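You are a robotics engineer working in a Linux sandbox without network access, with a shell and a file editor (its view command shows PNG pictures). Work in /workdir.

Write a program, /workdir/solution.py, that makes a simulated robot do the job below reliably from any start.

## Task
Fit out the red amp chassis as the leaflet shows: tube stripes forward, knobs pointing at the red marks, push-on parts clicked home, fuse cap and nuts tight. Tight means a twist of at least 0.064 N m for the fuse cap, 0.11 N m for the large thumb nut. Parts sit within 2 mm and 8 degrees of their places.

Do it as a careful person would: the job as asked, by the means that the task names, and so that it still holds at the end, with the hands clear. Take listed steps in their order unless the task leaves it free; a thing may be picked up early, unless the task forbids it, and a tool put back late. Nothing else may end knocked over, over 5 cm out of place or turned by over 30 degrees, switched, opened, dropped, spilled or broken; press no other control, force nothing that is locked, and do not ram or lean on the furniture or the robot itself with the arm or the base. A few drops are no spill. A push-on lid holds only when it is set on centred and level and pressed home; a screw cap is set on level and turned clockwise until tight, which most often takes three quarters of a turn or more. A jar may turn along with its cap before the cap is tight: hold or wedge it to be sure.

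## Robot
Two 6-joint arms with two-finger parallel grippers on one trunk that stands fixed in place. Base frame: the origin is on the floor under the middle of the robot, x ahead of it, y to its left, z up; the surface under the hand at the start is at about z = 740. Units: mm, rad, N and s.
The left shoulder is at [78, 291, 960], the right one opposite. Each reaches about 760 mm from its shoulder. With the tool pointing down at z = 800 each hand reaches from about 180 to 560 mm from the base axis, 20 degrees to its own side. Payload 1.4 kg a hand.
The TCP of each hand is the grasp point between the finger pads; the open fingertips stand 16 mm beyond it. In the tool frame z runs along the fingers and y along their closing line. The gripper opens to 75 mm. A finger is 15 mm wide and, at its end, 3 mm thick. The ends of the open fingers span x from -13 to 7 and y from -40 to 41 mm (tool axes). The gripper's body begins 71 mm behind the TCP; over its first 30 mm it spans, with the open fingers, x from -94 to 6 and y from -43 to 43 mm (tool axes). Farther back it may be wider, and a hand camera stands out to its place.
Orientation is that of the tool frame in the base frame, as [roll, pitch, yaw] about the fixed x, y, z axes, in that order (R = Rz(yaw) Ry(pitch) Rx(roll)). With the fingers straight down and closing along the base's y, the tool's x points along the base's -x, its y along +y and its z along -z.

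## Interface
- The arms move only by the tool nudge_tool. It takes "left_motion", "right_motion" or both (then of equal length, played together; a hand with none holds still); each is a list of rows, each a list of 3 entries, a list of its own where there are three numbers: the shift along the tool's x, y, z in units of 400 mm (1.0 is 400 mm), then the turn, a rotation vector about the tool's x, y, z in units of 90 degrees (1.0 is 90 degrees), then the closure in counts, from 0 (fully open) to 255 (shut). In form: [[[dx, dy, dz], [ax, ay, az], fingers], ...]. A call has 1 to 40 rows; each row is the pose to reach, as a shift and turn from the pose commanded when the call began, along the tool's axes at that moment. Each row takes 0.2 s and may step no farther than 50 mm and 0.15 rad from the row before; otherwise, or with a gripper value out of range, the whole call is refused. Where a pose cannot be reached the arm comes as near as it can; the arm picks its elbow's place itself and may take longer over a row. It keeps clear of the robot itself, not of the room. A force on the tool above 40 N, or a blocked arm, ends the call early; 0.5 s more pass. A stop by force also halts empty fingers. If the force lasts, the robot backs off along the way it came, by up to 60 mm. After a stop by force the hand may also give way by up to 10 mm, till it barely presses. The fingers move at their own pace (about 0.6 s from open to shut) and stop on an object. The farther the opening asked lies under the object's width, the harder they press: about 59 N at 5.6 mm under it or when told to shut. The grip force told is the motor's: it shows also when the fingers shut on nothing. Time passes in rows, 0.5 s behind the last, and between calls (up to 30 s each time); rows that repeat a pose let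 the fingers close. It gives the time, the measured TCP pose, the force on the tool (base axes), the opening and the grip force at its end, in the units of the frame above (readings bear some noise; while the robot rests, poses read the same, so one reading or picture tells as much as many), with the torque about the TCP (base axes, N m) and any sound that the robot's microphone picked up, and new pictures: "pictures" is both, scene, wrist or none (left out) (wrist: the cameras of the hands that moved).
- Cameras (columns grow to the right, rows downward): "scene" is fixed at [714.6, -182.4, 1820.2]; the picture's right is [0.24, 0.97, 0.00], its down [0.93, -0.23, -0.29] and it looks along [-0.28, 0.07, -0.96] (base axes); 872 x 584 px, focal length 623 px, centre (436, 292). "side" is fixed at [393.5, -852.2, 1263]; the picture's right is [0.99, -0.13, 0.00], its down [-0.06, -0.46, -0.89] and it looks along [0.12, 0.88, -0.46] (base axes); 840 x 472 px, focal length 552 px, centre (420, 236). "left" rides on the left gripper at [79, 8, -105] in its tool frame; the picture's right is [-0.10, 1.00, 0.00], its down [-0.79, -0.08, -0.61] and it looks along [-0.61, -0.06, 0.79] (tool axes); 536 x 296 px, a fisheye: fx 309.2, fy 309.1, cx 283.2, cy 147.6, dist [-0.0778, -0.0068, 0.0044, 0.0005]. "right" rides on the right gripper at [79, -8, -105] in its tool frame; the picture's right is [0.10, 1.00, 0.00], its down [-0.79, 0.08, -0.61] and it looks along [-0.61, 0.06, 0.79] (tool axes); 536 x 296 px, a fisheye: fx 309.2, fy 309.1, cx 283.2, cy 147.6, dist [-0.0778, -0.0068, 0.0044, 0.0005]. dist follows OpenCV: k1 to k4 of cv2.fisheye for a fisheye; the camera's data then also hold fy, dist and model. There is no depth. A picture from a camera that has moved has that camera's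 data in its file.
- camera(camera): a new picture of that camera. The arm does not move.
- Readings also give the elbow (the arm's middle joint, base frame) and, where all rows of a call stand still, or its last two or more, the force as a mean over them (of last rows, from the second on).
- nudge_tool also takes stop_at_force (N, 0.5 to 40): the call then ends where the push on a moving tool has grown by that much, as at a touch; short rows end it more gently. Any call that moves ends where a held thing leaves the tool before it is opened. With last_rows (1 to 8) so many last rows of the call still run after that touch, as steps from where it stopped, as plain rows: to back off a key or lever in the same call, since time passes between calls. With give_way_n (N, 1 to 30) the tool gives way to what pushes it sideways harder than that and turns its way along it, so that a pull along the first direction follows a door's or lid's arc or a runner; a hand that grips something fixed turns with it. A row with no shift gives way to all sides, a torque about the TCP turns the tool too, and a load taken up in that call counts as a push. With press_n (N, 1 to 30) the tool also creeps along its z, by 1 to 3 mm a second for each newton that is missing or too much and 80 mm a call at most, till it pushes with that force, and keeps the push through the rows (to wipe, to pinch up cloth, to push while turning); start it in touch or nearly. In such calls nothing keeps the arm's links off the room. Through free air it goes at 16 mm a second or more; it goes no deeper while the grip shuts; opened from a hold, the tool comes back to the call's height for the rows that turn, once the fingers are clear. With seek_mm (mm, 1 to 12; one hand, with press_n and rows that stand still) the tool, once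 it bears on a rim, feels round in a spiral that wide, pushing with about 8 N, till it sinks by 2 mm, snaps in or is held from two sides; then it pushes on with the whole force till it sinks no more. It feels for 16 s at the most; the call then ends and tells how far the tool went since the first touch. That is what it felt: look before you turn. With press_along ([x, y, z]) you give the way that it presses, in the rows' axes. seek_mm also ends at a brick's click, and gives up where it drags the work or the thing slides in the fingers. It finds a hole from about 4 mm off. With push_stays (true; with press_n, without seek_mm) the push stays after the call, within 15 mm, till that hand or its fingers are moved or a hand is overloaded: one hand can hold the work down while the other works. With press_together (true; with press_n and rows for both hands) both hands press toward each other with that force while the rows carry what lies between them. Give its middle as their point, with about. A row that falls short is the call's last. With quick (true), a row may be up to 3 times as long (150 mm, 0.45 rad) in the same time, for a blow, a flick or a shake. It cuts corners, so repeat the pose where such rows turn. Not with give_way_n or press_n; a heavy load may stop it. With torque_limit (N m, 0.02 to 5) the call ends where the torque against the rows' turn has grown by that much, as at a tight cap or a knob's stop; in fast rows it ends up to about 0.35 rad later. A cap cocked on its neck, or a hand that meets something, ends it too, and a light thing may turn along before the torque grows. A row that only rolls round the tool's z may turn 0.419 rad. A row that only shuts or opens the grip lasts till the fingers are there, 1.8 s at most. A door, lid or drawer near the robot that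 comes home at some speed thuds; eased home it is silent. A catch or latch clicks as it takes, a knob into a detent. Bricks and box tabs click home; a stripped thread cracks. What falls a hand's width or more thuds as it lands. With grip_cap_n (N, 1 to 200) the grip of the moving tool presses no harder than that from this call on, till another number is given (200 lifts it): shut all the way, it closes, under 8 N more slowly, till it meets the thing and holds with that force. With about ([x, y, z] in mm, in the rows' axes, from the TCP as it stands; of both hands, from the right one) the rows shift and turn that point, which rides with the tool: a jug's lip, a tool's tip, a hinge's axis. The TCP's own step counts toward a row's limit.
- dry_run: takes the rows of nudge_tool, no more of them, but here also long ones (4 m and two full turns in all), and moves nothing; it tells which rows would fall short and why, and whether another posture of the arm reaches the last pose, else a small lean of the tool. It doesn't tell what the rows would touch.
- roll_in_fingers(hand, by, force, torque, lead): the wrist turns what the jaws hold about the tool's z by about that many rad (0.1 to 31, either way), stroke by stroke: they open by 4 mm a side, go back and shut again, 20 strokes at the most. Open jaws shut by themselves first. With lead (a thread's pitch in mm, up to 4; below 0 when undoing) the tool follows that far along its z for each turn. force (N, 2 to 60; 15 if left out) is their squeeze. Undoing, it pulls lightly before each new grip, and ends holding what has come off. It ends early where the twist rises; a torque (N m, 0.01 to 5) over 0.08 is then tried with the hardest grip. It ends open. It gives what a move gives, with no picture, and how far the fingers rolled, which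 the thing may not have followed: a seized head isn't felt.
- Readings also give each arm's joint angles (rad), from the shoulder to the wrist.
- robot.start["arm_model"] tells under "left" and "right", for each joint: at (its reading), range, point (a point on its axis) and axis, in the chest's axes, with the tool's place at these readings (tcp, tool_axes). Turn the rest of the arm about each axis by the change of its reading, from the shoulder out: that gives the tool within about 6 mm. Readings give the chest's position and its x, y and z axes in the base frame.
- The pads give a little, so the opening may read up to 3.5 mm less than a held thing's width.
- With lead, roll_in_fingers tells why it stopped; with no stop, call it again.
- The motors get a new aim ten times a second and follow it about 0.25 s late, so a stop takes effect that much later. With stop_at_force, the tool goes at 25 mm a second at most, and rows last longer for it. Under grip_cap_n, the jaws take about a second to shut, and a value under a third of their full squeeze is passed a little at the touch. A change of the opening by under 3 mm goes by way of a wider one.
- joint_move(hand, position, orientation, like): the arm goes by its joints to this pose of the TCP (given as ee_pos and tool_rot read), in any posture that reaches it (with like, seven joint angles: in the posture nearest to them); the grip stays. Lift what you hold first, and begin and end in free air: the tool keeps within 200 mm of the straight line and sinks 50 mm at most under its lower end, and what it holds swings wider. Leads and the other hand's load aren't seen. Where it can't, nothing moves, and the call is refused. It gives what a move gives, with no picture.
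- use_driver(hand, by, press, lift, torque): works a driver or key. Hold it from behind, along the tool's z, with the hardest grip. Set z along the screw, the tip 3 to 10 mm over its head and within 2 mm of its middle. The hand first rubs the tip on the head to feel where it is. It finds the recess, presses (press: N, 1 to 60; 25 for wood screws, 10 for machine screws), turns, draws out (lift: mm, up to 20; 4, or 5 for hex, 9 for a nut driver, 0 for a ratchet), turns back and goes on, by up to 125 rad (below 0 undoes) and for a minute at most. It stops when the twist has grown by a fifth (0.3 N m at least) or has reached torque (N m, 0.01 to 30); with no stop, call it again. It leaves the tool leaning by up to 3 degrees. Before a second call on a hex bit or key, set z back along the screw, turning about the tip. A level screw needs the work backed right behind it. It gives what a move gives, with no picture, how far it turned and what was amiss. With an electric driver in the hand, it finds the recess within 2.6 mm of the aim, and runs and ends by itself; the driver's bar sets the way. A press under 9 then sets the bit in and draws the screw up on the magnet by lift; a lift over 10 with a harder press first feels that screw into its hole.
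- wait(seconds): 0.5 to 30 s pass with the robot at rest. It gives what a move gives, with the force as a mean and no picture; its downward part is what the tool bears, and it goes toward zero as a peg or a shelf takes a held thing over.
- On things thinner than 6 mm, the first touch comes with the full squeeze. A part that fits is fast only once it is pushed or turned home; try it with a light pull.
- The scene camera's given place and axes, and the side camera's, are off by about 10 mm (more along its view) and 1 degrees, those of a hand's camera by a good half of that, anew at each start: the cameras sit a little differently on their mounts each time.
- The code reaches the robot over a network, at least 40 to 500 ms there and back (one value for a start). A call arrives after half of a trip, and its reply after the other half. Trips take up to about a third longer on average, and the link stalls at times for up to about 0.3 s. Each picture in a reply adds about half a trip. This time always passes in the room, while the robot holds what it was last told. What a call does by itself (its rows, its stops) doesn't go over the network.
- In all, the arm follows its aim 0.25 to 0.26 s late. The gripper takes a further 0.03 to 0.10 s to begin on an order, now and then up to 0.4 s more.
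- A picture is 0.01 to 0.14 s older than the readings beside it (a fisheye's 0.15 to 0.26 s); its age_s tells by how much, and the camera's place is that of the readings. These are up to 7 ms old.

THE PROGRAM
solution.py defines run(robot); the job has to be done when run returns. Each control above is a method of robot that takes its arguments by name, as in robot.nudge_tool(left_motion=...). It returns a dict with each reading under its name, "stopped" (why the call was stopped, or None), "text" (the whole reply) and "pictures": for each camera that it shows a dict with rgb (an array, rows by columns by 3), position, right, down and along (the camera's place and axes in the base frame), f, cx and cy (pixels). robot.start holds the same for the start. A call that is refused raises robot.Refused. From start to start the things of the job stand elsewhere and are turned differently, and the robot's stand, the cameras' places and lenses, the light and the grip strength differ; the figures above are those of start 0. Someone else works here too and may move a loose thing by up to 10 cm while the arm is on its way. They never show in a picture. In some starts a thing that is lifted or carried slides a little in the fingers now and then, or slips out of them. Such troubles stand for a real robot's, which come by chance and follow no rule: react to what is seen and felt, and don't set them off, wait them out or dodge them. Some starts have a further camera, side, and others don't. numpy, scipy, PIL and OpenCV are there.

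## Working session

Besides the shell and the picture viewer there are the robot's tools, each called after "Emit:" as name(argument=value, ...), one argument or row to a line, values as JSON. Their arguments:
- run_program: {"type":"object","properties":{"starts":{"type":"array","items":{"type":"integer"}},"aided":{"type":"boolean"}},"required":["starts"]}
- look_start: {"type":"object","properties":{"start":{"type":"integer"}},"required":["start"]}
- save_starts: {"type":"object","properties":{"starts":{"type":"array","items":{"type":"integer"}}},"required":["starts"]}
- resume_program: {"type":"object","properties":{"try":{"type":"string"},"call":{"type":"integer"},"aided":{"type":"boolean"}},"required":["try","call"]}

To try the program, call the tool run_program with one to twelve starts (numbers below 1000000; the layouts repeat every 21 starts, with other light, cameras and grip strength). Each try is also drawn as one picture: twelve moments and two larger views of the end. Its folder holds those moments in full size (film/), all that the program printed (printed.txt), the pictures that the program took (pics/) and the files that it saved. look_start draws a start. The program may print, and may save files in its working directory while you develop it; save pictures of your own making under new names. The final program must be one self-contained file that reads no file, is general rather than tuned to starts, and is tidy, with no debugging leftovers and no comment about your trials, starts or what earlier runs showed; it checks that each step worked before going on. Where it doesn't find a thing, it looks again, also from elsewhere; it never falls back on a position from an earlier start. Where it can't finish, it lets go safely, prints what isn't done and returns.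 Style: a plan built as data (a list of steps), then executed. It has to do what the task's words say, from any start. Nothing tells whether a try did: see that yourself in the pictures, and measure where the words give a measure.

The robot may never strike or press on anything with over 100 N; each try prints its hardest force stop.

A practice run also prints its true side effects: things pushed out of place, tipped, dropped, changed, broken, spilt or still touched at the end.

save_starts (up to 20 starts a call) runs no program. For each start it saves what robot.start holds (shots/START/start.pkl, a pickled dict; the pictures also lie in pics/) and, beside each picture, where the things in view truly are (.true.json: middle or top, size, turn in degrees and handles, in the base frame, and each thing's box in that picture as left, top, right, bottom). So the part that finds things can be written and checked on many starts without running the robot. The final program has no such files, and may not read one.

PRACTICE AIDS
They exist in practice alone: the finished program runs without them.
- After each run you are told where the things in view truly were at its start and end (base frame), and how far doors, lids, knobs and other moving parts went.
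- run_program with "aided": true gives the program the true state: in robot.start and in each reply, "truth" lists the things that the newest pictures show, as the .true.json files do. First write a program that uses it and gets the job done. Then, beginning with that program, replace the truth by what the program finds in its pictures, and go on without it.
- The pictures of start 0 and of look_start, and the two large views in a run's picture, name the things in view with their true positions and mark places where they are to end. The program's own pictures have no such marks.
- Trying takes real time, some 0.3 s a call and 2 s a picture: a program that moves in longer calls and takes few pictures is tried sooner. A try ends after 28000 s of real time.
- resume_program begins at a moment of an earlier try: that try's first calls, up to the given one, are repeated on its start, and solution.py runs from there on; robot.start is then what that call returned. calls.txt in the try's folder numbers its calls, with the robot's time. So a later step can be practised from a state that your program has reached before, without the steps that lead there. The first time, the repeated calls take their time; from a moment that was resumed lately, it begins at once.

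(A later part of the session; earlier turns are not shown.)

```bash
cd /workdir && cat src/p9*
```

```text
# ---------------------------------------------------------------- handling and fitting

PATIENCE = 1500          # seconds for one step
GENTLE_SQUEEZE, STROKE_SQUEEZE, HOLD_DOWN = 15, 33, 4     # N
TIGHT = .18              # N m: well over what the cap and the nuts need
RING_RIMS = [(14.5, 7)]
PROBES = 1.05 * np.sqrt(np.arange(26))[:, None] * turn(Z, np.arange(26) * 137.5 * DEG)[:, :2, X]


class Fitter(Lookout):
    """Takes the parts and fits them."""

    def __init__(self, robot, plan):
        super().__init__(robot, [step.kind for step in plan])
        self.plan, self.step = plan, None

    def undone(self):
        return [step for step in self.plan if all(part.fitted is not step for part in self.world.parts)]

    def behind(self):
        """Whether the part of an earlier step has come loose."""
        return any(step in self.undone() for step in self.plan[:self.plan.index(self.step)])

    def seat(self, step):
        return self.world.chassis.pose @ shift(*step.place)

    @staticmethod
    def ready(part):
        """Whether a part may go straight to its seat: its marks must be known, and the little jewel be taken squarely."""
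        return part.known and (upright(part.pose) or part.shape is not JEWEL)

    def goal(self, step, part):
        """The part's seat or, till it is ready for that, a stand on which its marks should face the robot."""
        if self.ready(part):
            return Goal(self.seat(step), step.hover, bool(step.turns))
        arm = min(self.arms, key=lambda arm: length(arm.root()[:3, 3] - part.middle))
        spot = put_down(part.shape, self.planner.stand([arm], part))
        return Goal(spot @ turn(Z, np.arctan2(*(spot - arm.root())[1::-1, 3])))

    def fit(self, step):
        """Do one step of the plan, through as many grips and tries as it takes, unless an earlier one comes undone."""
        part = next((part for part in self.world.parts if part.shape is step.kind and self.over_seat(step, part.pose)), None)
        pictures, holder, tries, troubled, begun, self.step = [], None, 0, False, self.clock, step
        for _ in range(25):
            if self.clock > begun + PATIENCE:
                break
            place = None
            try:
                if troubled:
                    holder, troubled = self.recover(holder, step), False
                if not holder:
                    if self.behind():
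                        return
                    if not (part in self.world.parts and self.over_seat(step, part.pose)):
                        part = self.find(step.kind, part, pictures)
                    pictures, place = [], part.middle
                    move = self.planner.plan_pick(part, self.goal(step, part))
                    holder, tries = move.arm, 2 * (move.target is None)
                    self.pick(part, move, step)
                move = self.planner.plan_carry(holder, self.goal(step, part), tries < 2 and not self.behind())
                place = move.target[:3, 3]
                if move.final and self.ready(part):
                    tries += 1
                    self.hover(holder, move.target, step.hover)
                    target = self.insert(holder, move.target, step.rims)
                    part.fitted = step
                    step.fasten(self, holder, step, target)
                    self.check(holder, step, part)
                    if self.world.clicks < sum(other.latched for other in self.world.parts):
                        self.world.loosen()
                    return
                self.hover(holder, move.target, 25)
                pictures, holder = [self.set_down(holder, move.target)], None
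            except Trouble as trouble:
                print(f"{step.name}: {trouble}")
                troubled = True
                self.world.failures += [place] * (place is not None)
                if part:
                    part.fitted = None
        raise Lost(f"the {step.name} does not go on")

    @property
    def clock(self):
        return max(arm.reading["time_s"] for arm in self.arms)

    def over_seat(self, step, pose):
        """Whether a part at this pose would rest on its seat."""
        off = (pose - self.seat(step))[:3, 3]
        return length(off[:2]) < 6 and -8 < off[Z] < step.rims[0][0] + 2

    def recover(self, arm, step):
        """Get clear after some trouble. Gives the arm if it still holds its part."""
        if not (arm and arm.part):
            return None
        part, pose = arm.part, arm.pose() @ arm.held
        if self.holds(arm):
            height = (pose - self.seat(step))[Z, 3]
            if self.lifts(arm, step.hover - height if height > -15 else 20):
                return arm
        part.pose, arm.part = pose, None
        if not self.over_seat(step, pose):
            self.world.parts.remove(part)
        self.let_go(arm, part)
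        return None

    # -- taking and putting down

    @staticmethod
    def holds(arm):
        return arm.opening > min(.55 * arm.width, arm.width - 4.5)

    def lifts(self, arm, height):
        """Take the held part up. Gives whether it came along."""
        self.rise(arm, height)
        if (arm.pose_at(arm.aim) - arm.pose())[Z, 3] < 12:
            return True
        arm.relax()
        return False

    def pick(self, part, move, step):
        arm, kind, seated = move.arm, part.shape, self.over_seat(step, part.pose)
        part.missed = [*part.missed, part.pose @ move.grasp]
        self.go(arm, self.planner.standoff(arm, part.pose @ move.grasp, move.width + move.room), move.width + move.room + 1)
        arm.settle(tolerance=3)
        picture, others = self.look(arm), [other for other in self.world.parts if other is not part]
        cov = resting_spread(part, 1.5, 1.2, .7)
        scan = Scan(picture, self.world, others, part.middle, self.world.over_deck(part.middle) and not seated)
        pose, score = best_near([scan], kind, part.pose, cov)
        if score < .15 * kind.least and len(part.missed) == 1:
            raise Trouble("it is no longer where it was")
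        part.pose = pose
        refine(part, [picture], self.world, cov)
        hand, arm.width = part.pose @ move.grasp, move.width
        arm.slide(hand)
        arm.settle(hand, limit=12 if move.target is None else 5)
        arm.shut(kind.squeeze if upright(part.pose) or kind.extent > 35 else GENTLE_SQUEEZE)
        if self.holds(arm) and arm.opening < move.width + 3:
            arm.part, arm.held, arm.taken = part, squared(kind, inverse(arm.pose()) @ part.pose), part.pose
            arm.width = min(move.width, arm.opening + 2)
            part.doubt(2 if upright(part.pose) else 6)
            part.latched = seated
            lifted, part.latched = self.lifts(arm, step.hover if seated else 30), False
            if lifted:
                part.missed, part.score = part.missed[:-1], max(part.score, 2 * kind.least)
                return
            arm.part = None
        elif seated and not self.holds(arm):
            self.world.parts.remove(part)
        self.let_go(arm, part)
        raise Trouble("it did not come up in the fingers")

    def hover(self, arm, target, height):
        """Bring the held part over a target, and look where the hand has got to."""
        self.go(arm, shift(z=height) @ target @ inverse(arm.held))
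        if not self.holds(arm):
            raise Trouble("it has slipped out of the fingers")
        arm.settle(tolerance=3)
        self.look(arm)

    def set_down(self, arm, target):
        """Stand or lay the held part on the bench or in a ring. Gives a picture of it there."""
        part, grasp = arm.part, inverse(arm.held)
        if part.shape in (POWER, RECTIFIER) and in_holder(part.shape, target):
            with suppress(Astray):
                target = self.insert(arm, target, RING_RIMS)
            heights = [min(self.height(arm, target) - 4, 2), -4]
        else:
            arm.settle(shift(z=24) @ target @ grasp, 1)
            heights = 12, 4, -4
        for height in heights:
            arm.slide(shift(z=height) @ target @ grasp, speed=3)
            if (arm.pose() - arm.pose_at(arm.aim))[Z, 3] > 4.5:
                break
        self.release(arm)
        part.pose, part.missed = put_down(part.shape, shift(*(part.pose - target)[:2, 3]) @ target), []
        part.doubt(2 if upright(target) else 10)
        return self.look(arm)

    def release(self, arm):
        """Let go of the held part; of a clicked-in one, which a light pull would loosen, while pressing on it."""
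        force = HOLD_DOWN * arm.part.latched
        arm.relax(force)
        part, arm.part.pose, arm.part = arm.part, arm.pose() @ arm.held, None
        self.let_go(arm, part, force)

    def let_go(self, arm, part, force=0):
        opening = self.planner.widest(arm, part, max(arm.width, arm.opening))
        clear = self.planner.standoff(arm, arm.pose(), opening)
        arm.open_to(opening, force)
        arm.slide(clear)

    # -- fitting

    @staticmethod
    def height(arm, target):
        """How far the held part's underside still is over its target."""
        hull = arm.part.shape.hull
        return carry(arm.pose() @ arm.held, hull[hull[:, Z] == 0])[:, Z].max() - target[Z, 3]

    def insert(self, arm, target, rims):
        """Lower the held part into its place, finding the way in at each rim. Gives the target as it was felt."""
        above, arm.clicked = shift(z=rims[0][0] + 4) @ target @ inverse(arm.held), False
        if not upright(arm.taken):
            arm.shut(arm.part.shape.squeeze)
        arm.slide(above)
        for _ in range(2):
            arm.settle(above)
            self.look(arm)
            if length((arm.pose() @ arm.held - target)[:2, 3]) < .8:
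                break
        for rim, sunk in rims:
            target = self.probe(arm, target, rim, sunk)
        return target

    def probe(self, arm, target, rim, sunk):
        """Dip the held part at places ever farther from its target, till it sinks past a rim."""
        kind, grasp, rests, undone = arm.part.shape, inverse(arm.held), [], self.undone()

        def dip(before, place):
            level = np.median(rests) if rests else rim
            bottom = min(level - 7, sunk - 3)
            stops = [(before, level + 3)] * 2 + [(place, height) for height in (level + 3, level + 3, level + .5, level - 3, bottom, bottom)]
            arm.send(arm.solve(np.array([shift(*xy, height) @ target @ grasp for xy, height in stops])))
            if self.undone() != undone:
                raise Trouble("a part that was fitted has come loose")
            return self.height(arm, target)

        arm.slide(shift(z=rim + 4) @ target @ grasp, speed=6)
        for before, place in zip(np.vstack([PROBES[:1], PROBES]), PROBES):
            rests.append(dip(before, place))
            if arm.clicked or rests[-1] < sunk:
                return shift(*place) @ target
            if len(rests) >= 7 and np.ptp(rests) > (rim - sunk) / 2:
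                deepest = PROBES[:len(rests)][np.array(rests) < min(rests) + np.ptp(rests) / 4].mean(0)
                dip(place, deepest)
                return shift(*deepest) @ target
        if kind.hole and rim > kind.middle[Z]:
            arm.part.odds = arm.part.odds - (3, 0)
        raise Astray("it does not find its way in")

    def push_home(self, arm, target, forces=(4, 8, 14, 20, 25)):
        """Press ever harder till something clicks."""
        for force in forces:
            if not (arm.clicked or self.behind()):
                arm.press([arm.aim] * 2, target[:3, 3], force)
        return arm.clicked and not self.behind()

    def click(self, arm, step, target):
        arm.slide(shift(z=-2) @ target @ inverse(arm.held), speed=3)
        if not self.push_home(arm, target):
            arm.part.doubt(25)
            raise Trouble("it does not click home")
        self.release(arm)
        if not arm.clicked:
            raise Trouble("something has popped loose")

    def click_from_above(self, arm, step, target):
        """For a part that the fingers may not take all the way: if need be, let go and press on its top."""
        part = arm.part
        self.push_home(arm, target, (4, 8))
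        self.release(arm)
        tips = hand_balls(0, 0)[:, :3]
        hand = framed(arm.pose()[:3, :3], (0, 0, 0))
        lowest = carry(hand, tips[tips[:, Z] > 15])
        tip = np.average(lowest, 0, np.exp(-lowest[:, Z]))
        hand = shift(*target[:3, 3] - tip + (0, 0, step.kind.height)) @ hand
        if not arm.clicked:
            arm.shut(20)
            arm.slide(shift(z=20) @ hand, shift(z=8) @ hand)
            arm.settle(shift(z=7) @ hand)
            arm.slide(shift(z=-3) @ hand, speed=2)
            part.latched, part.fitted = self.push_home(arm, target), step
            arm.slide(shift(z=30) @ hand)
        if not arm.clicked:
            raise Trouble("it does not click home")

    def leave(self, arm, step, target):
        """For a part that only rests in its place."""
        arm.slide(shift(z=max(step.rims[0][0] - 15, -3)) @ target @ inverse(arm.held), speed=3)
        if self.height(arm, target) > step.rims[0][1]:
            raise Trouble("it does not go down into its place")
        self.release(arm)

    def screw(self, arm, step, target):
        """Start the part on its thread and turn it clockwise, stroke by stroke, till it stands up to the twist."""
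        part, grasp, height = arm.part, inverse(arm.held), self.height(arm, target)
        first, last = self.planner.stroke(arm, target)

        def angle():
            middle = (first + last) / 2
            return middle + heading(turn(Z, -middle) @ inverse(target) @ arm.pose_at(arm.aim) @ inverse(grasp))

        def sweep(end, up=0):
            angles = np.linspace(angle(), end, int(abs(end - angle()) / .125) + 2)
            return arm.solve(shift(z=height + up) @ target @ turn(Z, angles) @ grasp)

        for aside in np.diff(PROBES[::3], axis=0):
            arm.press(sweep(last), target[:3, 3], 3)
            arm.send(sweep(last))
            height = self.height(arm, target)
            arm.slide(shift(z=10) @ arm.pose_at(arm.aim), speed=3)
            if height < step.rims[0][1] - 4.5:
                raise Trouble("it slides past its thread")
            if self.height(arm, target) < height + 4:
                break
            target = shift(*aside) @ target
            arm.send(sweep(first, 10))
            arm.slide(shift(z=-12) @ arm.pose_at(arm.aim), speed=3)
        else:
            raise Trouble("the thread does not take")
        arm.send(sweep(last))
        arm.part, part.pose, stops, turns = None, shift(z=height) @ target, 0, 0
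        for _ in range(int(2 * step.turns * 2 * np.pi / (first - last)) + 4):
            try:
                arm.open_to(arm.width + 9)
                arm.send(sweep(first))
                arm.shut(STROKE_SQUEEZE)
                arm.send(sweep(last), torque_limit=TIGHT * (1 + stops / 3 * (turns < .6 * step.turns)))
                stops = 0
            except Tight:
                stops += 1
            except Trouble as trouble:
                print(f"{step.name}: {trouble}")
            stroke = (first - angle()) / (2 * np.pi)
            turns, height = turns + stroke, max(height - .65 * stroke, 0)
            tight = stops >= (2 if turns > .6 * step.turns else 4)
            if tight:
                break
        arm.relax()
        self.let_go(arm, part)
        if not tight:
            raise Trouble("it does not get tight")

    def check(self, arm, step, part):
        """Look whether the part sits in its place and faces the right way."""
        kind, seat, world = step.kind, self.seat(step), self.world
        if kind.keyed:
            part.pose, part.odds, pictures = seat, np.zeros(len(part.odds)), [self.look(arm)]
            part.odds[np.r_[-4:5] % len(part.odds)] = 1.5
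            cov = recast(spread((.4, .2, .4), (1, 1, 2.5)) + spread((2.5, 0, 0) if kind is GUARD else (0, 0, 8 * (kind is KNOB)), 0),
                         shift(*kind.middle))
            for count in (2, 3, 4):
                pictures.append(self.look_closely(arm, part, pictures))
                others = [other for other in world.parts if other is not part]
                scans = [Scan(picture, world, others, part.middle) for picture in pictures]
                part.pose, score = best_near(scans, kind, part.pose, cov)
                refine(part, pictures[-1 - (count == 2):], world, cov)
                off = inverse(seat) @ part.pose
                turned = abs(wrapped(heading(off) * 2) / 2 if kind is GUARD else heading(off))
                seated = carry(off, kind.hull[kind.hull[:, Z] == 0])[:, Z].max() < 4.5
                if part.within(5) > .8 and turned < 4 * DEG and seated:
                    break
            if not (part.known and turned < 5.5 * DEG and seated):
                raise Trouble("it does not sit as the leaflet shows")
        part.pose = seat

    def finish(self):
        """Put down whatever is held and take the hands away."""
        for arm in self.arms:
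            if arm.part and self.holds(arm):
                target = self.planner.plan_carry(arm, Goal(self.planner.free_spot([arm], arm.part)), False).target
                self.go(arm, shift(z=20) @ target @ inverse(arm.held))
                self.set_down(arm, target)
        self.park()


# ---------------------------------------------------------------- the plan

@dataclass(eq=False)
class Step:
    name: str
    kind: Kind
    place: tuple          # of the part's origin on the chassis
    hover: float          # from how far over that place it is lowered
    rims: list            # the heights at which it has to find its way in, each with the one under which it is in
    fasten: object
    turns: float = 0      # that its thread takes


PLAN = [
    Step("first preamp tube", PREAMP, (TUBE_ROW, NOVALS[1], 810.3), 23, [(9, 3.8)], Fitter.click),
    Step("second preamp tube", PREAMP, (TUBE_ROW, NOVALS[0], 810.3), 23, [(9, 3.8)], Fitter.click),
    Step("first shield", SHIELD, (TUBE_ROW, NOVALS[1], DECK), 74, [(55, 47), (11.7, 4)], Fitter.click),
    Step("second shield", SHIELD, (TUBE_ROW, NOVALS[0], DECK), 74, [(55, 47), (11.7, 4)], Fitter.click),
    Step("rectifier", RECTIFIER, (TUBE_ROW, OCTALS[2], 806.5), 29, [(15.5, 8.4)], Fitter.click),
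    Step("first power tube", POWER, (TUBE_ROW, OCTALS[0], 806.5), 29, [(15.5, 8.4)], Fitter.click),
    Step("second power tube", POWER, (TUBE_ROW, OCTALS[1], 806.5), 29, [(15.5, 8.4)], Fitter.click),
    Step("first knob", KNOB, (PANEL_ROW, SHAFTS[2], 807), 26, [(13, 5.5)], Fitter.click),
    Step("second knob", KNOB, (PANEL_ROW, SHAFTS[1], 807), 26, [(13, 5.5)], Fitter.click),
    Step("third knob", KNOB, (PANEL_ROW, SHAFTS[0], 807), 26, [(13, 5.5)], Fitter.click),
    Step("fuse", FUSE, (PANEL_ROW, FUSE_HOLDER, 805), 32, [(19, 14)], Fitter.leave),
    Step("pilot jewel", JEWEL, (PANEL_ROW, LAMP, 807.5), 20, [(7, 3)], Fitter.click_from_above),
    Step("fuse cap", CAP, (PANEL_ROW, FUSE_HOLDER, 818), 31, [(6, 4)], Fitter.screw, 3),
    Step("guard", GUARD, (TUBE_ROW, np.mean(POSTS), 914.5), 25, [(9.5, 5)], Fitter.leave),
    Step("first thumb nut", NUT, (TUBE_ROW, POSTS[0], 925.5), 21, [(7.5, 6)], Fitter.screw, 6.2),
    Step("second thumb nut", NUT, (TUBE_ROW, POSTS[1], 925.5), 21, [(7.5, 6)], Fitter.screw, 6.2),
]


def run(robot):
    fitter = Fitter(robot, PLAN)
    try:
        fitter.begin()
        for _ in range(2 * len(PLAN)):
            for step in fitter.undone()[:1]:
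                fitter.fit(step)
    except (Lost, Trouble, robot.Refused) as reason:
        print(f"Stopped: {reason}.")
    try:
        fitter.finish()
    except (Trouble, robot.Refused) as reason:
        print(f"Could not clear the hands: {reason}.")
    print("Not done:", ", ".join(step.name for step in fitter.undone()) or "nothing")
```

```bash
cd /workdir && cat src/p5*; cat dev/xb.py dev/x12.py dev/s1.py
```

```text
# ---------------------------------------------------------------- the arms

SHAKE = np.array([1, 1, -1.3, 1.5, 2, 3]) * DEG
SHAKE_DECAY = np.array([.6, -.5, .4, -.3, .23, -.16, .1, -.06, 0])
FRICTION = np.array([.18, .33, .24, .2, .2, .2]) * DEG
JOINT_PLAY = np.array([.15, .06, .08, .15, .2, .3]) * DEG
ARM_ERRORS = np.r_[np.array([1.5, .8, .8, 2.5, 2.5, 3]) * DEG, 30, 30, 2.5]
STAND_LEAN = turn(Y, -.84 * DEG)
OPEN = 75


def finger_edges(opening):
    samples = []
    for side in (1, -1):
        corners = np.array([(6, 23.2, -49.4), (6, 7.3, -11), (6, 2.55, 16), (6, 0, 16), (-6.9, 0, 16), (-38, 0, -28)])
        corners = (corners + (0, opening / 2 + .33, 0)) * (1, side, 1)
        for first, inward, step in ((0, (0, -side, 0), 4), (1, (0, -side, 0), 3.4), (2, (0, 0, -1), .9),
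                                    (3, (0, side, 0), 4), (4, (1, 0, 0), 4)):
            samples.append(straight(corners[first], corners[first + 1], inward, "finger", "behind", step))
    return np.vstack(samples)


class Arm:
    """One arm. Its joint angles are the true ones: the readings plus offsets that the pictures show."""

    def __init__(self, robot, hand, world):
        self.robot, self.hand, self.world, self.side = robot, hand, world, SIDE[hand]
        self.reading = robot.start
        self.command = self.read_pose()
        self.closure = round(255 * (1 - min(self.opening, OPEN) / OPEN))
        self.errors, self.errors_cov = np.zeros(15), np.diag(np.r_[ARM_ERRORS, np.zeros(6)] ** 2)
        self.finger_mount, self.mount_cov, self.mount_found = CAMERA[hand], spread(.4, 5), False
        self.sightings, self.awkward = [], []
        self.local = np.eye(4)
        self.bias, self.drag = np.zeros((2, 6))
        self.aim = self.joints()
        self.part = self.held = self.width = self.taken = None
        self.clicked = False

    # -- where it is

    def read_pose(self):
        axes = Rotation.from_euler("xyz", self.reading[self.hand + "_tool_rot"]).as_matrix()
        return framed(axes, self.reading[self.hand + "_ee_pos"] - SHOULDER[self.hand])

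    @property
    def opening(self):
        return self.reading[self.hand + "_opening"]

    @property
    def mount(self):
        return self.finger_mount @ twist(self.errors[9:])

    def root(self, errors=None):
        return self.world.base @ shift(*SHOULDER[self.hand] + (self.errors if errors is None else errors)[6:9]) @ STAND_LEAN

    def offsets(self, q):
        return self.errors[:6] + sag(q)

    def joints(self, read_pose=None):
        read = backward(self.read_pose() if read_pose is None else read_pose)
        return read + self.offsets(read)

    def pose_at(self, q):
        return self.local @ self.root() @ forward(q)

    def wrist_at(self, q):
        return self.local @ self.root() @ joint_frames(q)[3]

    def room(self, q, balls, enough):
        """The least gap, up to enough, round the wrist and round balls that go with the hand."""
        solids = self.world.solids([self.part])
        return np.minimum(solids.clearance(self.pose_at(q), balls, enough), solids.clearance(self.wrist_at(q), WRIST_MOTOR, enough))

    def pose(self):
        return self.pose_at(self.joints())

    def solve(self, poses):
        return backward(inverse(self.local @ self.root()) @ poses)

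    def leeway(self, q):
        """Like that of any arm, but less near postures that this one failed to reach."""
        return np.min([leeway(q), leeway(q - self.errors[:6]), *(length(q - other) / 3 for other in self.awkward)], 0)

    # -- its camera

    def picture(self):
        """A new picture, with the camera where the joints put it and the fingers masked."""
        now = self.read_pose()
        for _ in range(3):
            picture = Picture(self.robot.camera(camera=self.hand)["pictures"][self.hand])
            before, now = now, shift(*-SHOULDER[self.hand]) @ picture.told @ inverse(CAMERA[self.hand])
            if length((now - before)[:3, 3]) < 1.2:
                break
        picture.joints = backward(now) + sag(backward(now))
        pose = self.camera_at(picture.joints, self.errors)
        slopes = np.transpose([untwist(inverse(pose) @ self.camera_at(picture.joints, self.errors + step))
                               for step in np.eye(15) * 1e-5]) * 1e5
        picture.play = slopes[:, :6] * JOINT_PLAY ** 2 @ slopes[:, :6].T + spread(.06, .4)
        picture.assume(pose, picture.play + 2 * slopes @ self.errors_cov @ slopes.T)
        self.cover_fingers(picture)
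        return picture

    def camera_at(self, q, errors):
        return self.root(errors) @ forward(q + errors[:6]) @ self.finger_mount @ twist(errors[9:])

    def cover_fingers(self, picture):
        half = self.opening / 2
        pieces = [[(x, y, -71) for x in (-94, 8) for y in np.linspace(-45, 45, 7)] + [(8, y, -101) for y in (-45, 0, 45)]]
        for side in (1, -1):
            for corners in (PAD[[0, 1, 2, 6]], PAD[2:]):
                rim = np.linspace(corners, np.roll(corners, -1, 0), 6).reshape(-1, 2)
                pieces.append([(x, side * (half + y), z) for x, z in rim for y in (0, finger_thickness(z))])
        for piece in pieces:
            pixels = picture.project(carry(inverse(self.mount), piece))
            cv2.fillConvexPoly(picture.covered, cv2.convexHull(np.round(pixels).astype(np.int32)), 1)
        picture.covered = cv2.dilate(picture.covered, np.ones((7, 7), np.uint8))

    def find_mount(self):
        """Find how the camera sits on the hand from the outline of the open fingers."""
        picture = Picture(self.robot.camera(camera=self.hand)["pictures"][self.hand])
        fingers = Body(Fixture(finger_edges(self.opening), []), np.eye(4), spread(1e-3, 1e-2))
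        picture.assume(CAMERA[self.hand], spread(.4, 6))
        steps = np.arange(-15, 15.1, 1.5)
        mounts = CAMERA[self.hand] @ shift(*grid(steps, steps, np.arange(-21, 22, 3)).T)
        picture.pose = mounts[picture.agreement(fingers.shape.samples, inverse(mounts)).argmax()]
        [(count, good)] = adjust(picture, [fingers])
        self.mount_found = good > .3 * count
        if self.mount_found:
            self.finger_mount, self.mount_cov = picture.pose, picture.cov + spread(.05, .3)
        return self.mount_found

    def learn(self, picture):
        """Refit the arm's errors with one more picture whose camera pose has been measured."""
        pose, information = picture.evidence()
        weight = np.linalg.inv(np.linalg.cholesky(np.linalg.inv(information) + picture.play))
        self.sightings.append((picture.joints, pose, weight))
        joints, poses, weights = (np.array(column) for column in zip(*self.sightings))
        mount_weight = np.linalg.inv(np.linalg.cholesky(self.mount_cov))

        def misses(errors):
            seen = weights @ untwist(inverse(self.camera_at(joints, errors)) @ poses)[..., None]
            return np.r_[seen.ravel(), errors[:9] / ARM_ERRORS, mount_weight @ errors[9:]]

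        fit = least_squares(misses, self.errors, loss="soft_l1", f_scale=2, x_scale="jac")
        self.aim = self.aim + (fit.x - self.errors)[:6]
        self.errors, self.errors_cov = fit.x, np.linalg.inv(fit.jac.T @ fit.jac)

    def anchor(self, picture):
        """Until the next long move, take the hand to be where this picture shows it."""
        self.local = picture.pose @ inverse(self.camera_at(picture.joints, self.errors))

    # -- moving it

    def balls(self):
        balls = hand_balls(self.opening, self.opening)
        return np.vstack([balls, part_balls(self.part.shape, self.held)]) if self.part else balls

    def take(self, reply):
        before, self.reading = self.pose(), reply
        for sound in re.findall("snap|click|pop", "".join(re.findall("heard:.*", reply["text"]))):
            self.clicked = sound != "pop"
            self.world.clicks += 1 if self.clicked else -1
            if self.part and (self.clicked or self.part.latched):
                self.part.latched = self.clicked
            elif not self.clicked:
                self.world.loosen(np.vstack(carry(np.array([before, self.pose()]), self.balls()[:, :3])))
        if reply["stopped"]:
            self.awkward += [self.aim] * bool(re.search("blocked|force", reply["stopped"]))
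            self.command, self.aim = self.read_pose(), self.joints()
            self.bias, self.drag = np.zeros((2, 6))
            raise (Tight if "torque" in reply["stopped"] else Trouble)(reply["stopped"])

    def send(self, rows, push=0, lead=True, **options):
        """Go through rows of joint angles, 0.2 s each, leading them by the joints' friction; push is added to press with."""
        rows, drags, poses = np.reshape(rows, (-1, 6)), [], [self.command]
        for step in np.diff([self.aim, *rows], axis=0):
            self.drag = np.clip(self.drag + step / (.06 * DEG), -1, 1) * lead
            drags.append(self.drag * FRICTION)
        for pose in forward(np.clip(rows + drags + push + self.bias - self.offsets(rows), LOWEST + .003, HIGHEST - .003)):
            step = untwist(inverse(poses[-1]) @ pose)
            count = int(max(length(step[:3]) / .145, length(step[3:]) / 48)) + 1
            poses += list(poses[-1] @ twist(np.linspace(0, step, count + 1)[1:-1])) + [pose]
        for first in range(1, len(poses), 40):
            batch = np.array(poses[first:first + 40])
            motion = [[(step[3:] / 400).tolist(), (step[:3] / (90 * DEG)).tolist(), self.closure]
                      for step in untwist(inverse(self.command) @ batch)]
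            self.command, self.aim = batch[-1], rows[-1]
            self.take(self.robot.nudge_tool(**{self.hand + "_motion": motion}, pictures="none", **options))
            if "out of reach" in self.reading["text"]:
                self.synchronise()
                if first + 40 < len(poses) or length((self.pose() - self.pose_at(rows[-1]))[:3, 3]) > 8:
                    self.awkward.append(rows[-1])
                    raise Blocked("the arm falls short")
                self.aim = rows[-1]

    def shake(self, q):
        """Go to joint angles by ever smaller swings, which leave the joints in the middle of their friction and play."""
        self.send(q + SHAKE_DECAY[:, None] * SHAKE, lead=False)

    def synchronise(self):
        """Make the commanded pose a known one."""
        position, angles = self.reading[self.hand + "_ee_pos"], self.reading[self.hand + "_tool_rot"]
        self.command = self.read_pose()
        try:
            self.take(self.robot.joint_move(hand=self.hand, position=list(position), orientation=list(angles),
                                            like=list(self.reading[self.hand + "_joint angles"])))
        except self.robot.Refused:
            self.command = self.read_pose()
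        self.aim = self.joints(self.command)
        self.bias, self.drag = np.zeros((2, 6))

    def follow(self, path, speed=40):
        """Go along a dense path of joint angles, at up to speed mm a row; what is gripped but not carried is let go."""
        if self.closure == 255 and self.opening > 2 and not self.part:
            self.open_to(self.opening + 9)
        poses = forward(path)
        steps = untwist(inverse(poses[:-1]) @ poses[1:])
        way = np.r_[0, np.cumsum(np.maximum(length(steps[:, 3:]), 330 * length(steps[:, :3])) + 1e-6)]
        marks = np.linspace(0, way[-1], 200)
        pace = np.minimum(speed, 3 + np.sqrt(14 * np.minimum(marks, way[-1] - marks)))
        clock = np.r_[0, np.cumsum(np.diff(marks) / pace[1:])]
        stops = np.interp(np.linspace(0, clock[-1], int(clock[-1]) + 2)[1:], clock, marks)
        self.send(resampled(path, way, stops))
        if np.abs(self.aim - self.joints()).max() > 12 * DEG:
            self.synchronise()
            raise Trouble("the arm is not where it was sent")

    def line(self, start, end):
        """The joint angles along a straight line of the tool."""
        step = untwist(inverse(start) @ end)
        count = int(max(length(step[3:]) / 5, length(step[:3]) / .03)) + 2
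        return self.solve(start @ twist(np.linspace(0, step, count)))

    def slide(self, *poses, speed=12):
        """Move the tool in straight lines through poses."""
        poses = [self.pose_at(self.aim), *poses]
        self.follow(np.vstack([self.line(*pair) for pair in zip(poses, poses[1:])]), speed)

    def settle(self, pose=None, tolerance=.8, limit=5):
        """Come to rest on a pose, or on the one last aimed at: within the tolerance if possible, and within the limit."""
        q = self.aim if pose is None else self.solve(pose)
        for gain in (.9, .6, .6):
            self.shake(q)
            miss = untwist(inverse(self.pose()) @ self.pose_at(q))
            if length(miss[3:]) < tolerance and length(miss[:3]) < .6 * DEG:
                return
            self.bias = self.bias + gain * np.clip(q - self.joints(), -1.5 * DEG, 1.5 * DEG)
        if length(miss[3:]) > limit:
            self.awkward.append(q)
            self.synchronise()
            raise Trouble("the hand is held off its place")

    def press(self, rows, point, force, **options):
        """Go through rows of joint angles while pressing down at a point."""
        root, rows = inverse(self.local @ self.root()), np.array(rows)
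        self.send(rows, joint_torques(rows, carry(root, [point])[0], root[:3, :3] @ (0, 0, -force)) / STIFFNESS, **options)

    def relax(self, force=0):
        """Stop pushing on whatever the hand touches, but for a force straight down."""
        self.press([self.solve(self.pose())], self.pose()[:3, 3], force, lead=False)

    def open_to(self, opening, force=0):
        self.closure = int(np.clip(255 * (1 - opening / OPEN), 0, 255))
        self.press([self.aim], self.pose()[:3, 3], force, grip_cap_n=200)

    def shut(self, squeeze):
        self.closure = 255
        self.send([self.aim] * 3, grip_cap_n=squeeze)
# ---- logging harness (practice only)
import os, pickle, time, sys, traceback, fcntl
np.set_printoptions(suppress=True, precision=1, linewidth=200)
NAMES={'small pre':PREAMP,'black power':POWER,'brown rect':RECTIFIER,'tube shield':SHIELD,'pointer':KNOB,'ceramic':FUSE,'green pilot':JEWEL,'fuse cap':CAP,'large thumb':NUT,'tube guard':GUARD}
def kind_of(name): return next((v for k,v in NAMES.items() if name.startswith(k)),None)
def startno(): return int(re.search(r'start(\d+)',os.getcwd()).group(1))
def tpose(t,c):
    k=kind_of(t['name']); return shift(*(np.array(t['centre'])-c))@turn(Z,(t['yaw']+90)*DEG)@turn(Y,t['tilt']*DEG*(t['tilt']>4))@shift(z=-k.height/2)
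ROBOT=None; CAP_S=3600
class Overtime(BaseException): pass
def stack():
    f=sys._getframe(2); names=[]
    while f:
        n=f.f_code.co_name
        if n in('run','_run'): break
        if n not in('wrapper','call','<lambda>','<listcomp>','<genexpr>','send','take','picture'): names.append(n)
        f=f.f_back
    return names[::-1]
def note(*a):
    R=ROBOT; R.trace.write('%4d %4.0fs '%(R.n,R.last['time_s'])+' '.join(('%.2f'%x if isinstance(x,(float,np.floating)) else str(x)) for x in a)+'\n'); R.trace.flush()
class Logged:
    """robot wrapper that keeps every picture with the readings and the truth"""
    def __init__(s,robot):
        global ROBOT; ROBOT=s
        s.r=robot; s.start=robot.start; s.Refused=robot.Refused; s.last=robot.start; s.truth=robot.start.get('truth') or []; s.n=0; s.entry=None; s.count=0
        g=[t for t in s.truth if t['name']=='tube guard']; s.c=np.r_[g[0]['centre'][:2],0]+(167,0,0) if g else np.zeros(3)
        s.trace=open('trace.txt','w'); s.file=open('log.pkl','wb'); s.calls=open('moves.txt','w')
    def __getattr__(s,name):
        def call(**k):
            if s.last['time_s']>CAP_S: raise Overtime()
            r=getattr(s.r,name)(**k); s.n+=1
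            if name=='camera':
                s.flush(); s.truth=r.get('truth') or []; s.count+=1
                s.entry=dict(i=s.count-1,cam=k['camera'],tag='/'.join(stack()),pic=dict(r['pictures'][k['camera']]),n=s.n,c=s.c,read={a:b for a,b in s.last.items() if a not in('pictures','text','truth','arm_model')},truth=s.truth)
            elif name!='dry_run':
                s.last=r; h='left' if 'left_motion' in k or k.get('hand')=='left' else 'right'; heard=re.findall(r'heard:[^\n]*',r['text'])
                s.calls.write('%d %.0f %s %s rows%d pos%s F%s T%s open%.1f grip%.0f %s %s\n'%(s.n,r['time_s'],h[0],'/'.join(stack()[-3:]),len(k.get(h+'_motion',[])),r[h+'_ee_pos'],r[h+'_ft_force'],r[h+'_wrist_torque'],r[h+'_opening'],r[h+'_finger_force'],heard or '',r['stopped'] or '')); s.calls.flush()
                short=re.findall(r'out of reach[^\n]*',r['text'])
                if heard or r['stopped'] or short: note('   !!','/'.join(stack()[-3:]),heard,r['stopped'] or '',short or '')
            return r
        return call
    def flush(s):
        if s.entry: pickle.dump(s.entry,s.file); s.file.flush(); s.entry=None
def told(pose,kind):
    m=carry(pose,[kind.middle])[0]; return '%s%s t%.0f y%.0f'%(kind.name,m,np.arccos(np.clip(pose[Z,Z],-1,1))/DEG,heading(pose,X if abs(pose[Z,Z])>.9 else Z)/DEG)
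def versus(part):
    R=ROBOT; T=[t for t in R.truth if kind_of(t['name']) is part.shape]; s=told(part.pose,part.shape)+(' p%.2f/%.2f'%(part.within(22),part.within(5)) if len(part.odds)>1 else '')
    if not T: return s
    t=min(T,key=lambda t:length(np.array(t['centre'])-R.c-part.middle))
    return s+' | true-est %s t%.0f y%.0f'%(np.array(t['centre'])-R.c-part.middle,t['tilt'],wrapped((t['yaw']+90)*DEG)/DEG)
def after(owner,name):
    def deco(f):
        old=getattr(owner,name) if owner else globals()[name]
        def wrapper(*a,**k):
            r=old(*a,**k)
            try: f(r,*a,**k)
            except Exception: note('LOGGER',traceback.format_exc())
            return r
        setattr(owner,name,wrapper) if owner else globals().__setitem__(name,wrapper)
    return deco
@after(Lookout,'look')
def _(p,s,arm):
    w=s.world; p.i=ROBOT.entry['i']; ROBOT.entry.update(M=p.pose,cov=p.cov,guess=p.guess,covered=np.packbits(p.covered),mount=arm.mount,held=arm.held,holding=arm.part and w.parts.index(arm.part),chassis=w.chassis.pose,easel=w.easel.pose,base=w.base,errors=arm.errors,
        parts=[(b.shape.name,b.pose,bool(b.fitted)) for b in w.parts]); d=untwist(inverse(p.guess)@p.pose); shifted=(arm.pose()-getattr(arm,'was',arm.pose()))[:3,3]
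    note('  pic',p.i,arm.hand,'/'.join(ROBOT.entry['tag'].split('/')[-3:-1]),'moved %.1fdeg %.1fmm'%(length(d[:3])/DEG,length(d[3:])),'hand',shifted,'chassis',w.chassis.pose[:2,3],'%.1f'%(heading(w.chassis.pose)/DEG))
_picture=Arm.picture
def picture(arm): arm.was=arm.pose(); return _picture(arm)
Arm.picture=picture
@after(Lookout,'overview')
def _(p,s,*a,**k): ROBOT.entry.update(M=p.pose,cov=p.cov,chassis=s.world.chassis.pose); note('  pic',ROBOT.entry['i'],'overview')
@after(Lookout,'sort_out')
def _(r,s,*a): note('sorted; missing',[k.name for k in s.missing()],'; '.join('%s %.0f'%(told(p.pose,p.shape),p.score) for p in s.world.parts if not p.fitted))
@after(Lookout,'inspect')
def _(r,s,part,*a): note('inspected',told(part.pose,part.shape),'->',r and versus(r)+' score %.0f'%r.score)
@after(None,'best_near')
def _(r,scans,kind,pose,cov): d=untwist(inverse(pose)@r[0]); note('    near',stack()[-2],kind.name,'score %.1f'%r[1],d[:3]/DEG,d[3:])
@after(None,'refine')
def _(r,part,*a): note('    refined',stack()[-2],versus(part))
def shown(m,arm): 
    return '%s cost %.1f final %s width %.0f'%(m.arm.hand,m.cost,m.final,m.width)+(' tool pitch %.0f'%(np.arccos(-(m.target@m.grasp)[Z,Z])/DEG)+' to '+str(m.target[:3,3])+' t%.0f'%(np.arccos(np.clip(m.target[Z,Z],-1,1))/DEG) if m.target is not None else ' FETCH')
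@after(Planner,'plan_pick')
def _(m,s,part,goal): note('plan pick',shown(m,None),'grasp at',m.grasp[:3,3],'pick pitch %.0f'%(np.arccos(-(part.pose@m.grasp)[Z,Z])/DEG))
@after(Planner,'plan_carry')
def _(m,s,*a): note('plan carry',shown(m,None))
@after(Fitter,'hover')
def _(r,s,arm,*a): note('   held',versus(arm.part),'open %.1f'%arm.opening)
@after(Arm,'shut')
def _(r,arm,f): stack()[-1]=='screw' or note('   shut %.0f N open %.1f'%(f,arm.opening))
@after(Arm,'settle')
def _(r,arm,pose=None,*a,**k): pose=arm.pose_at(arm.aim) if pose is None else pose; d=untwist(inverse(arm.pose())@pose); note('   settled',stack()[-1],'%.1fdeg'%(length(d[:3])/DEG),(pose-arm.pose())[:3,3])
@after(Fitter,'height')
def _(r,arm,T): note('   height',stack()[-1],float(r),'xy',(arm.pose()@arm.held-T)[:2,3],'aim',(arm.pose_at(arm.aim)@arm.held-T)[:3,3])
Fitter.height=staticmethod(Fitter.height)
@after(Arm,'slide')
def _(r,arm,*a,**k): note('   slid',stack()[-1],(arm.pose_at(arm.aim)-arm.pose())[:3,3])
@after(Arm,'press')
def _(r,arm,rows,point,force):
    d=untwist(inverse(arm.pose())@arm.pose_at(arm.aim)); R=arm.reading
    note('   press',force,'origin',(arm.pose()@arm.held)[:3,3] if arm.part and len(rows)<3 else '','z %.1f'%arm.pose()[Z,3],'lag %.1f'%((arm.pose()[:3,:3]@d[:3])[Z]/DEG),'T %.3f'%R[arm.hand+'_wrist_torque'][Z],'open %.1f grip %.0f'%(arm.opening,R[arm.hand+'_finger_force']),'rows',len(rows))
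def locked(f):
    def wrapper(*a,**k):
        with open('/tmp/heavy%d.lock'%(startno()%2),'w') as lock:
            fcntl.flock(lock,fcntl.LOCK_EX); return f(*a,**k)
    return wrapper
Lookout.sort_out=locked(Lookout.sort_out)
_print=print
def print(*a): note('##',*a); _print(*a) if not str(a[0]).startswith('fitted') else None
def report(t0):
    import resource; ROBOT.flush(); _print('cpu %.0f s, %d pictures, %d calls, %.0f s, %d MB'%(time.process_time()-t0,ROBOT.count,ROBOT.n,ROBOT.last['time_s'],resource.getrusage(0).ru_maxrss/1000))
_run=run
def run(robot):
    t0=time.process_time()
    try: _run(Logged(robot))
    except Overtime: _print('OVERTIME')
    finally: report(t0)
# subsets of the plan, going on after failures
def run(robot):
    t0=time.process_time(); R=Logged(robot); F=Fitter(R,PLAN); F.plan=[PLAN[k] for k in SUBSETS.get(startno(),range(len(PLAN)))]; failed=[]
    try:
        F.begin()
        for _ in range(2*len(F.plan)):
          for step in F.undone()[:1]:
            note('==== step',PLAN.index(step),step.name)
            try: F.fit(step); note('fitted')
            except Exception as e:
                print('FAILED',step.name,repr(e)); note(traceback.format_exc()); F.plan.remove(step); failed.append(step)
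                try: F.finish()
                except Exception: note(traceback.format_exc())
        F.finish(); F.overview()
    except (Exception,Overtime) as e: print('ENDED',repr(e)); note(traceback.format_exc())
    finally: _print('not done',[PLAN.index(s) for s in failed+F.undone()]); report(t0)
SUBSETS={}
SUBSETS={}
```

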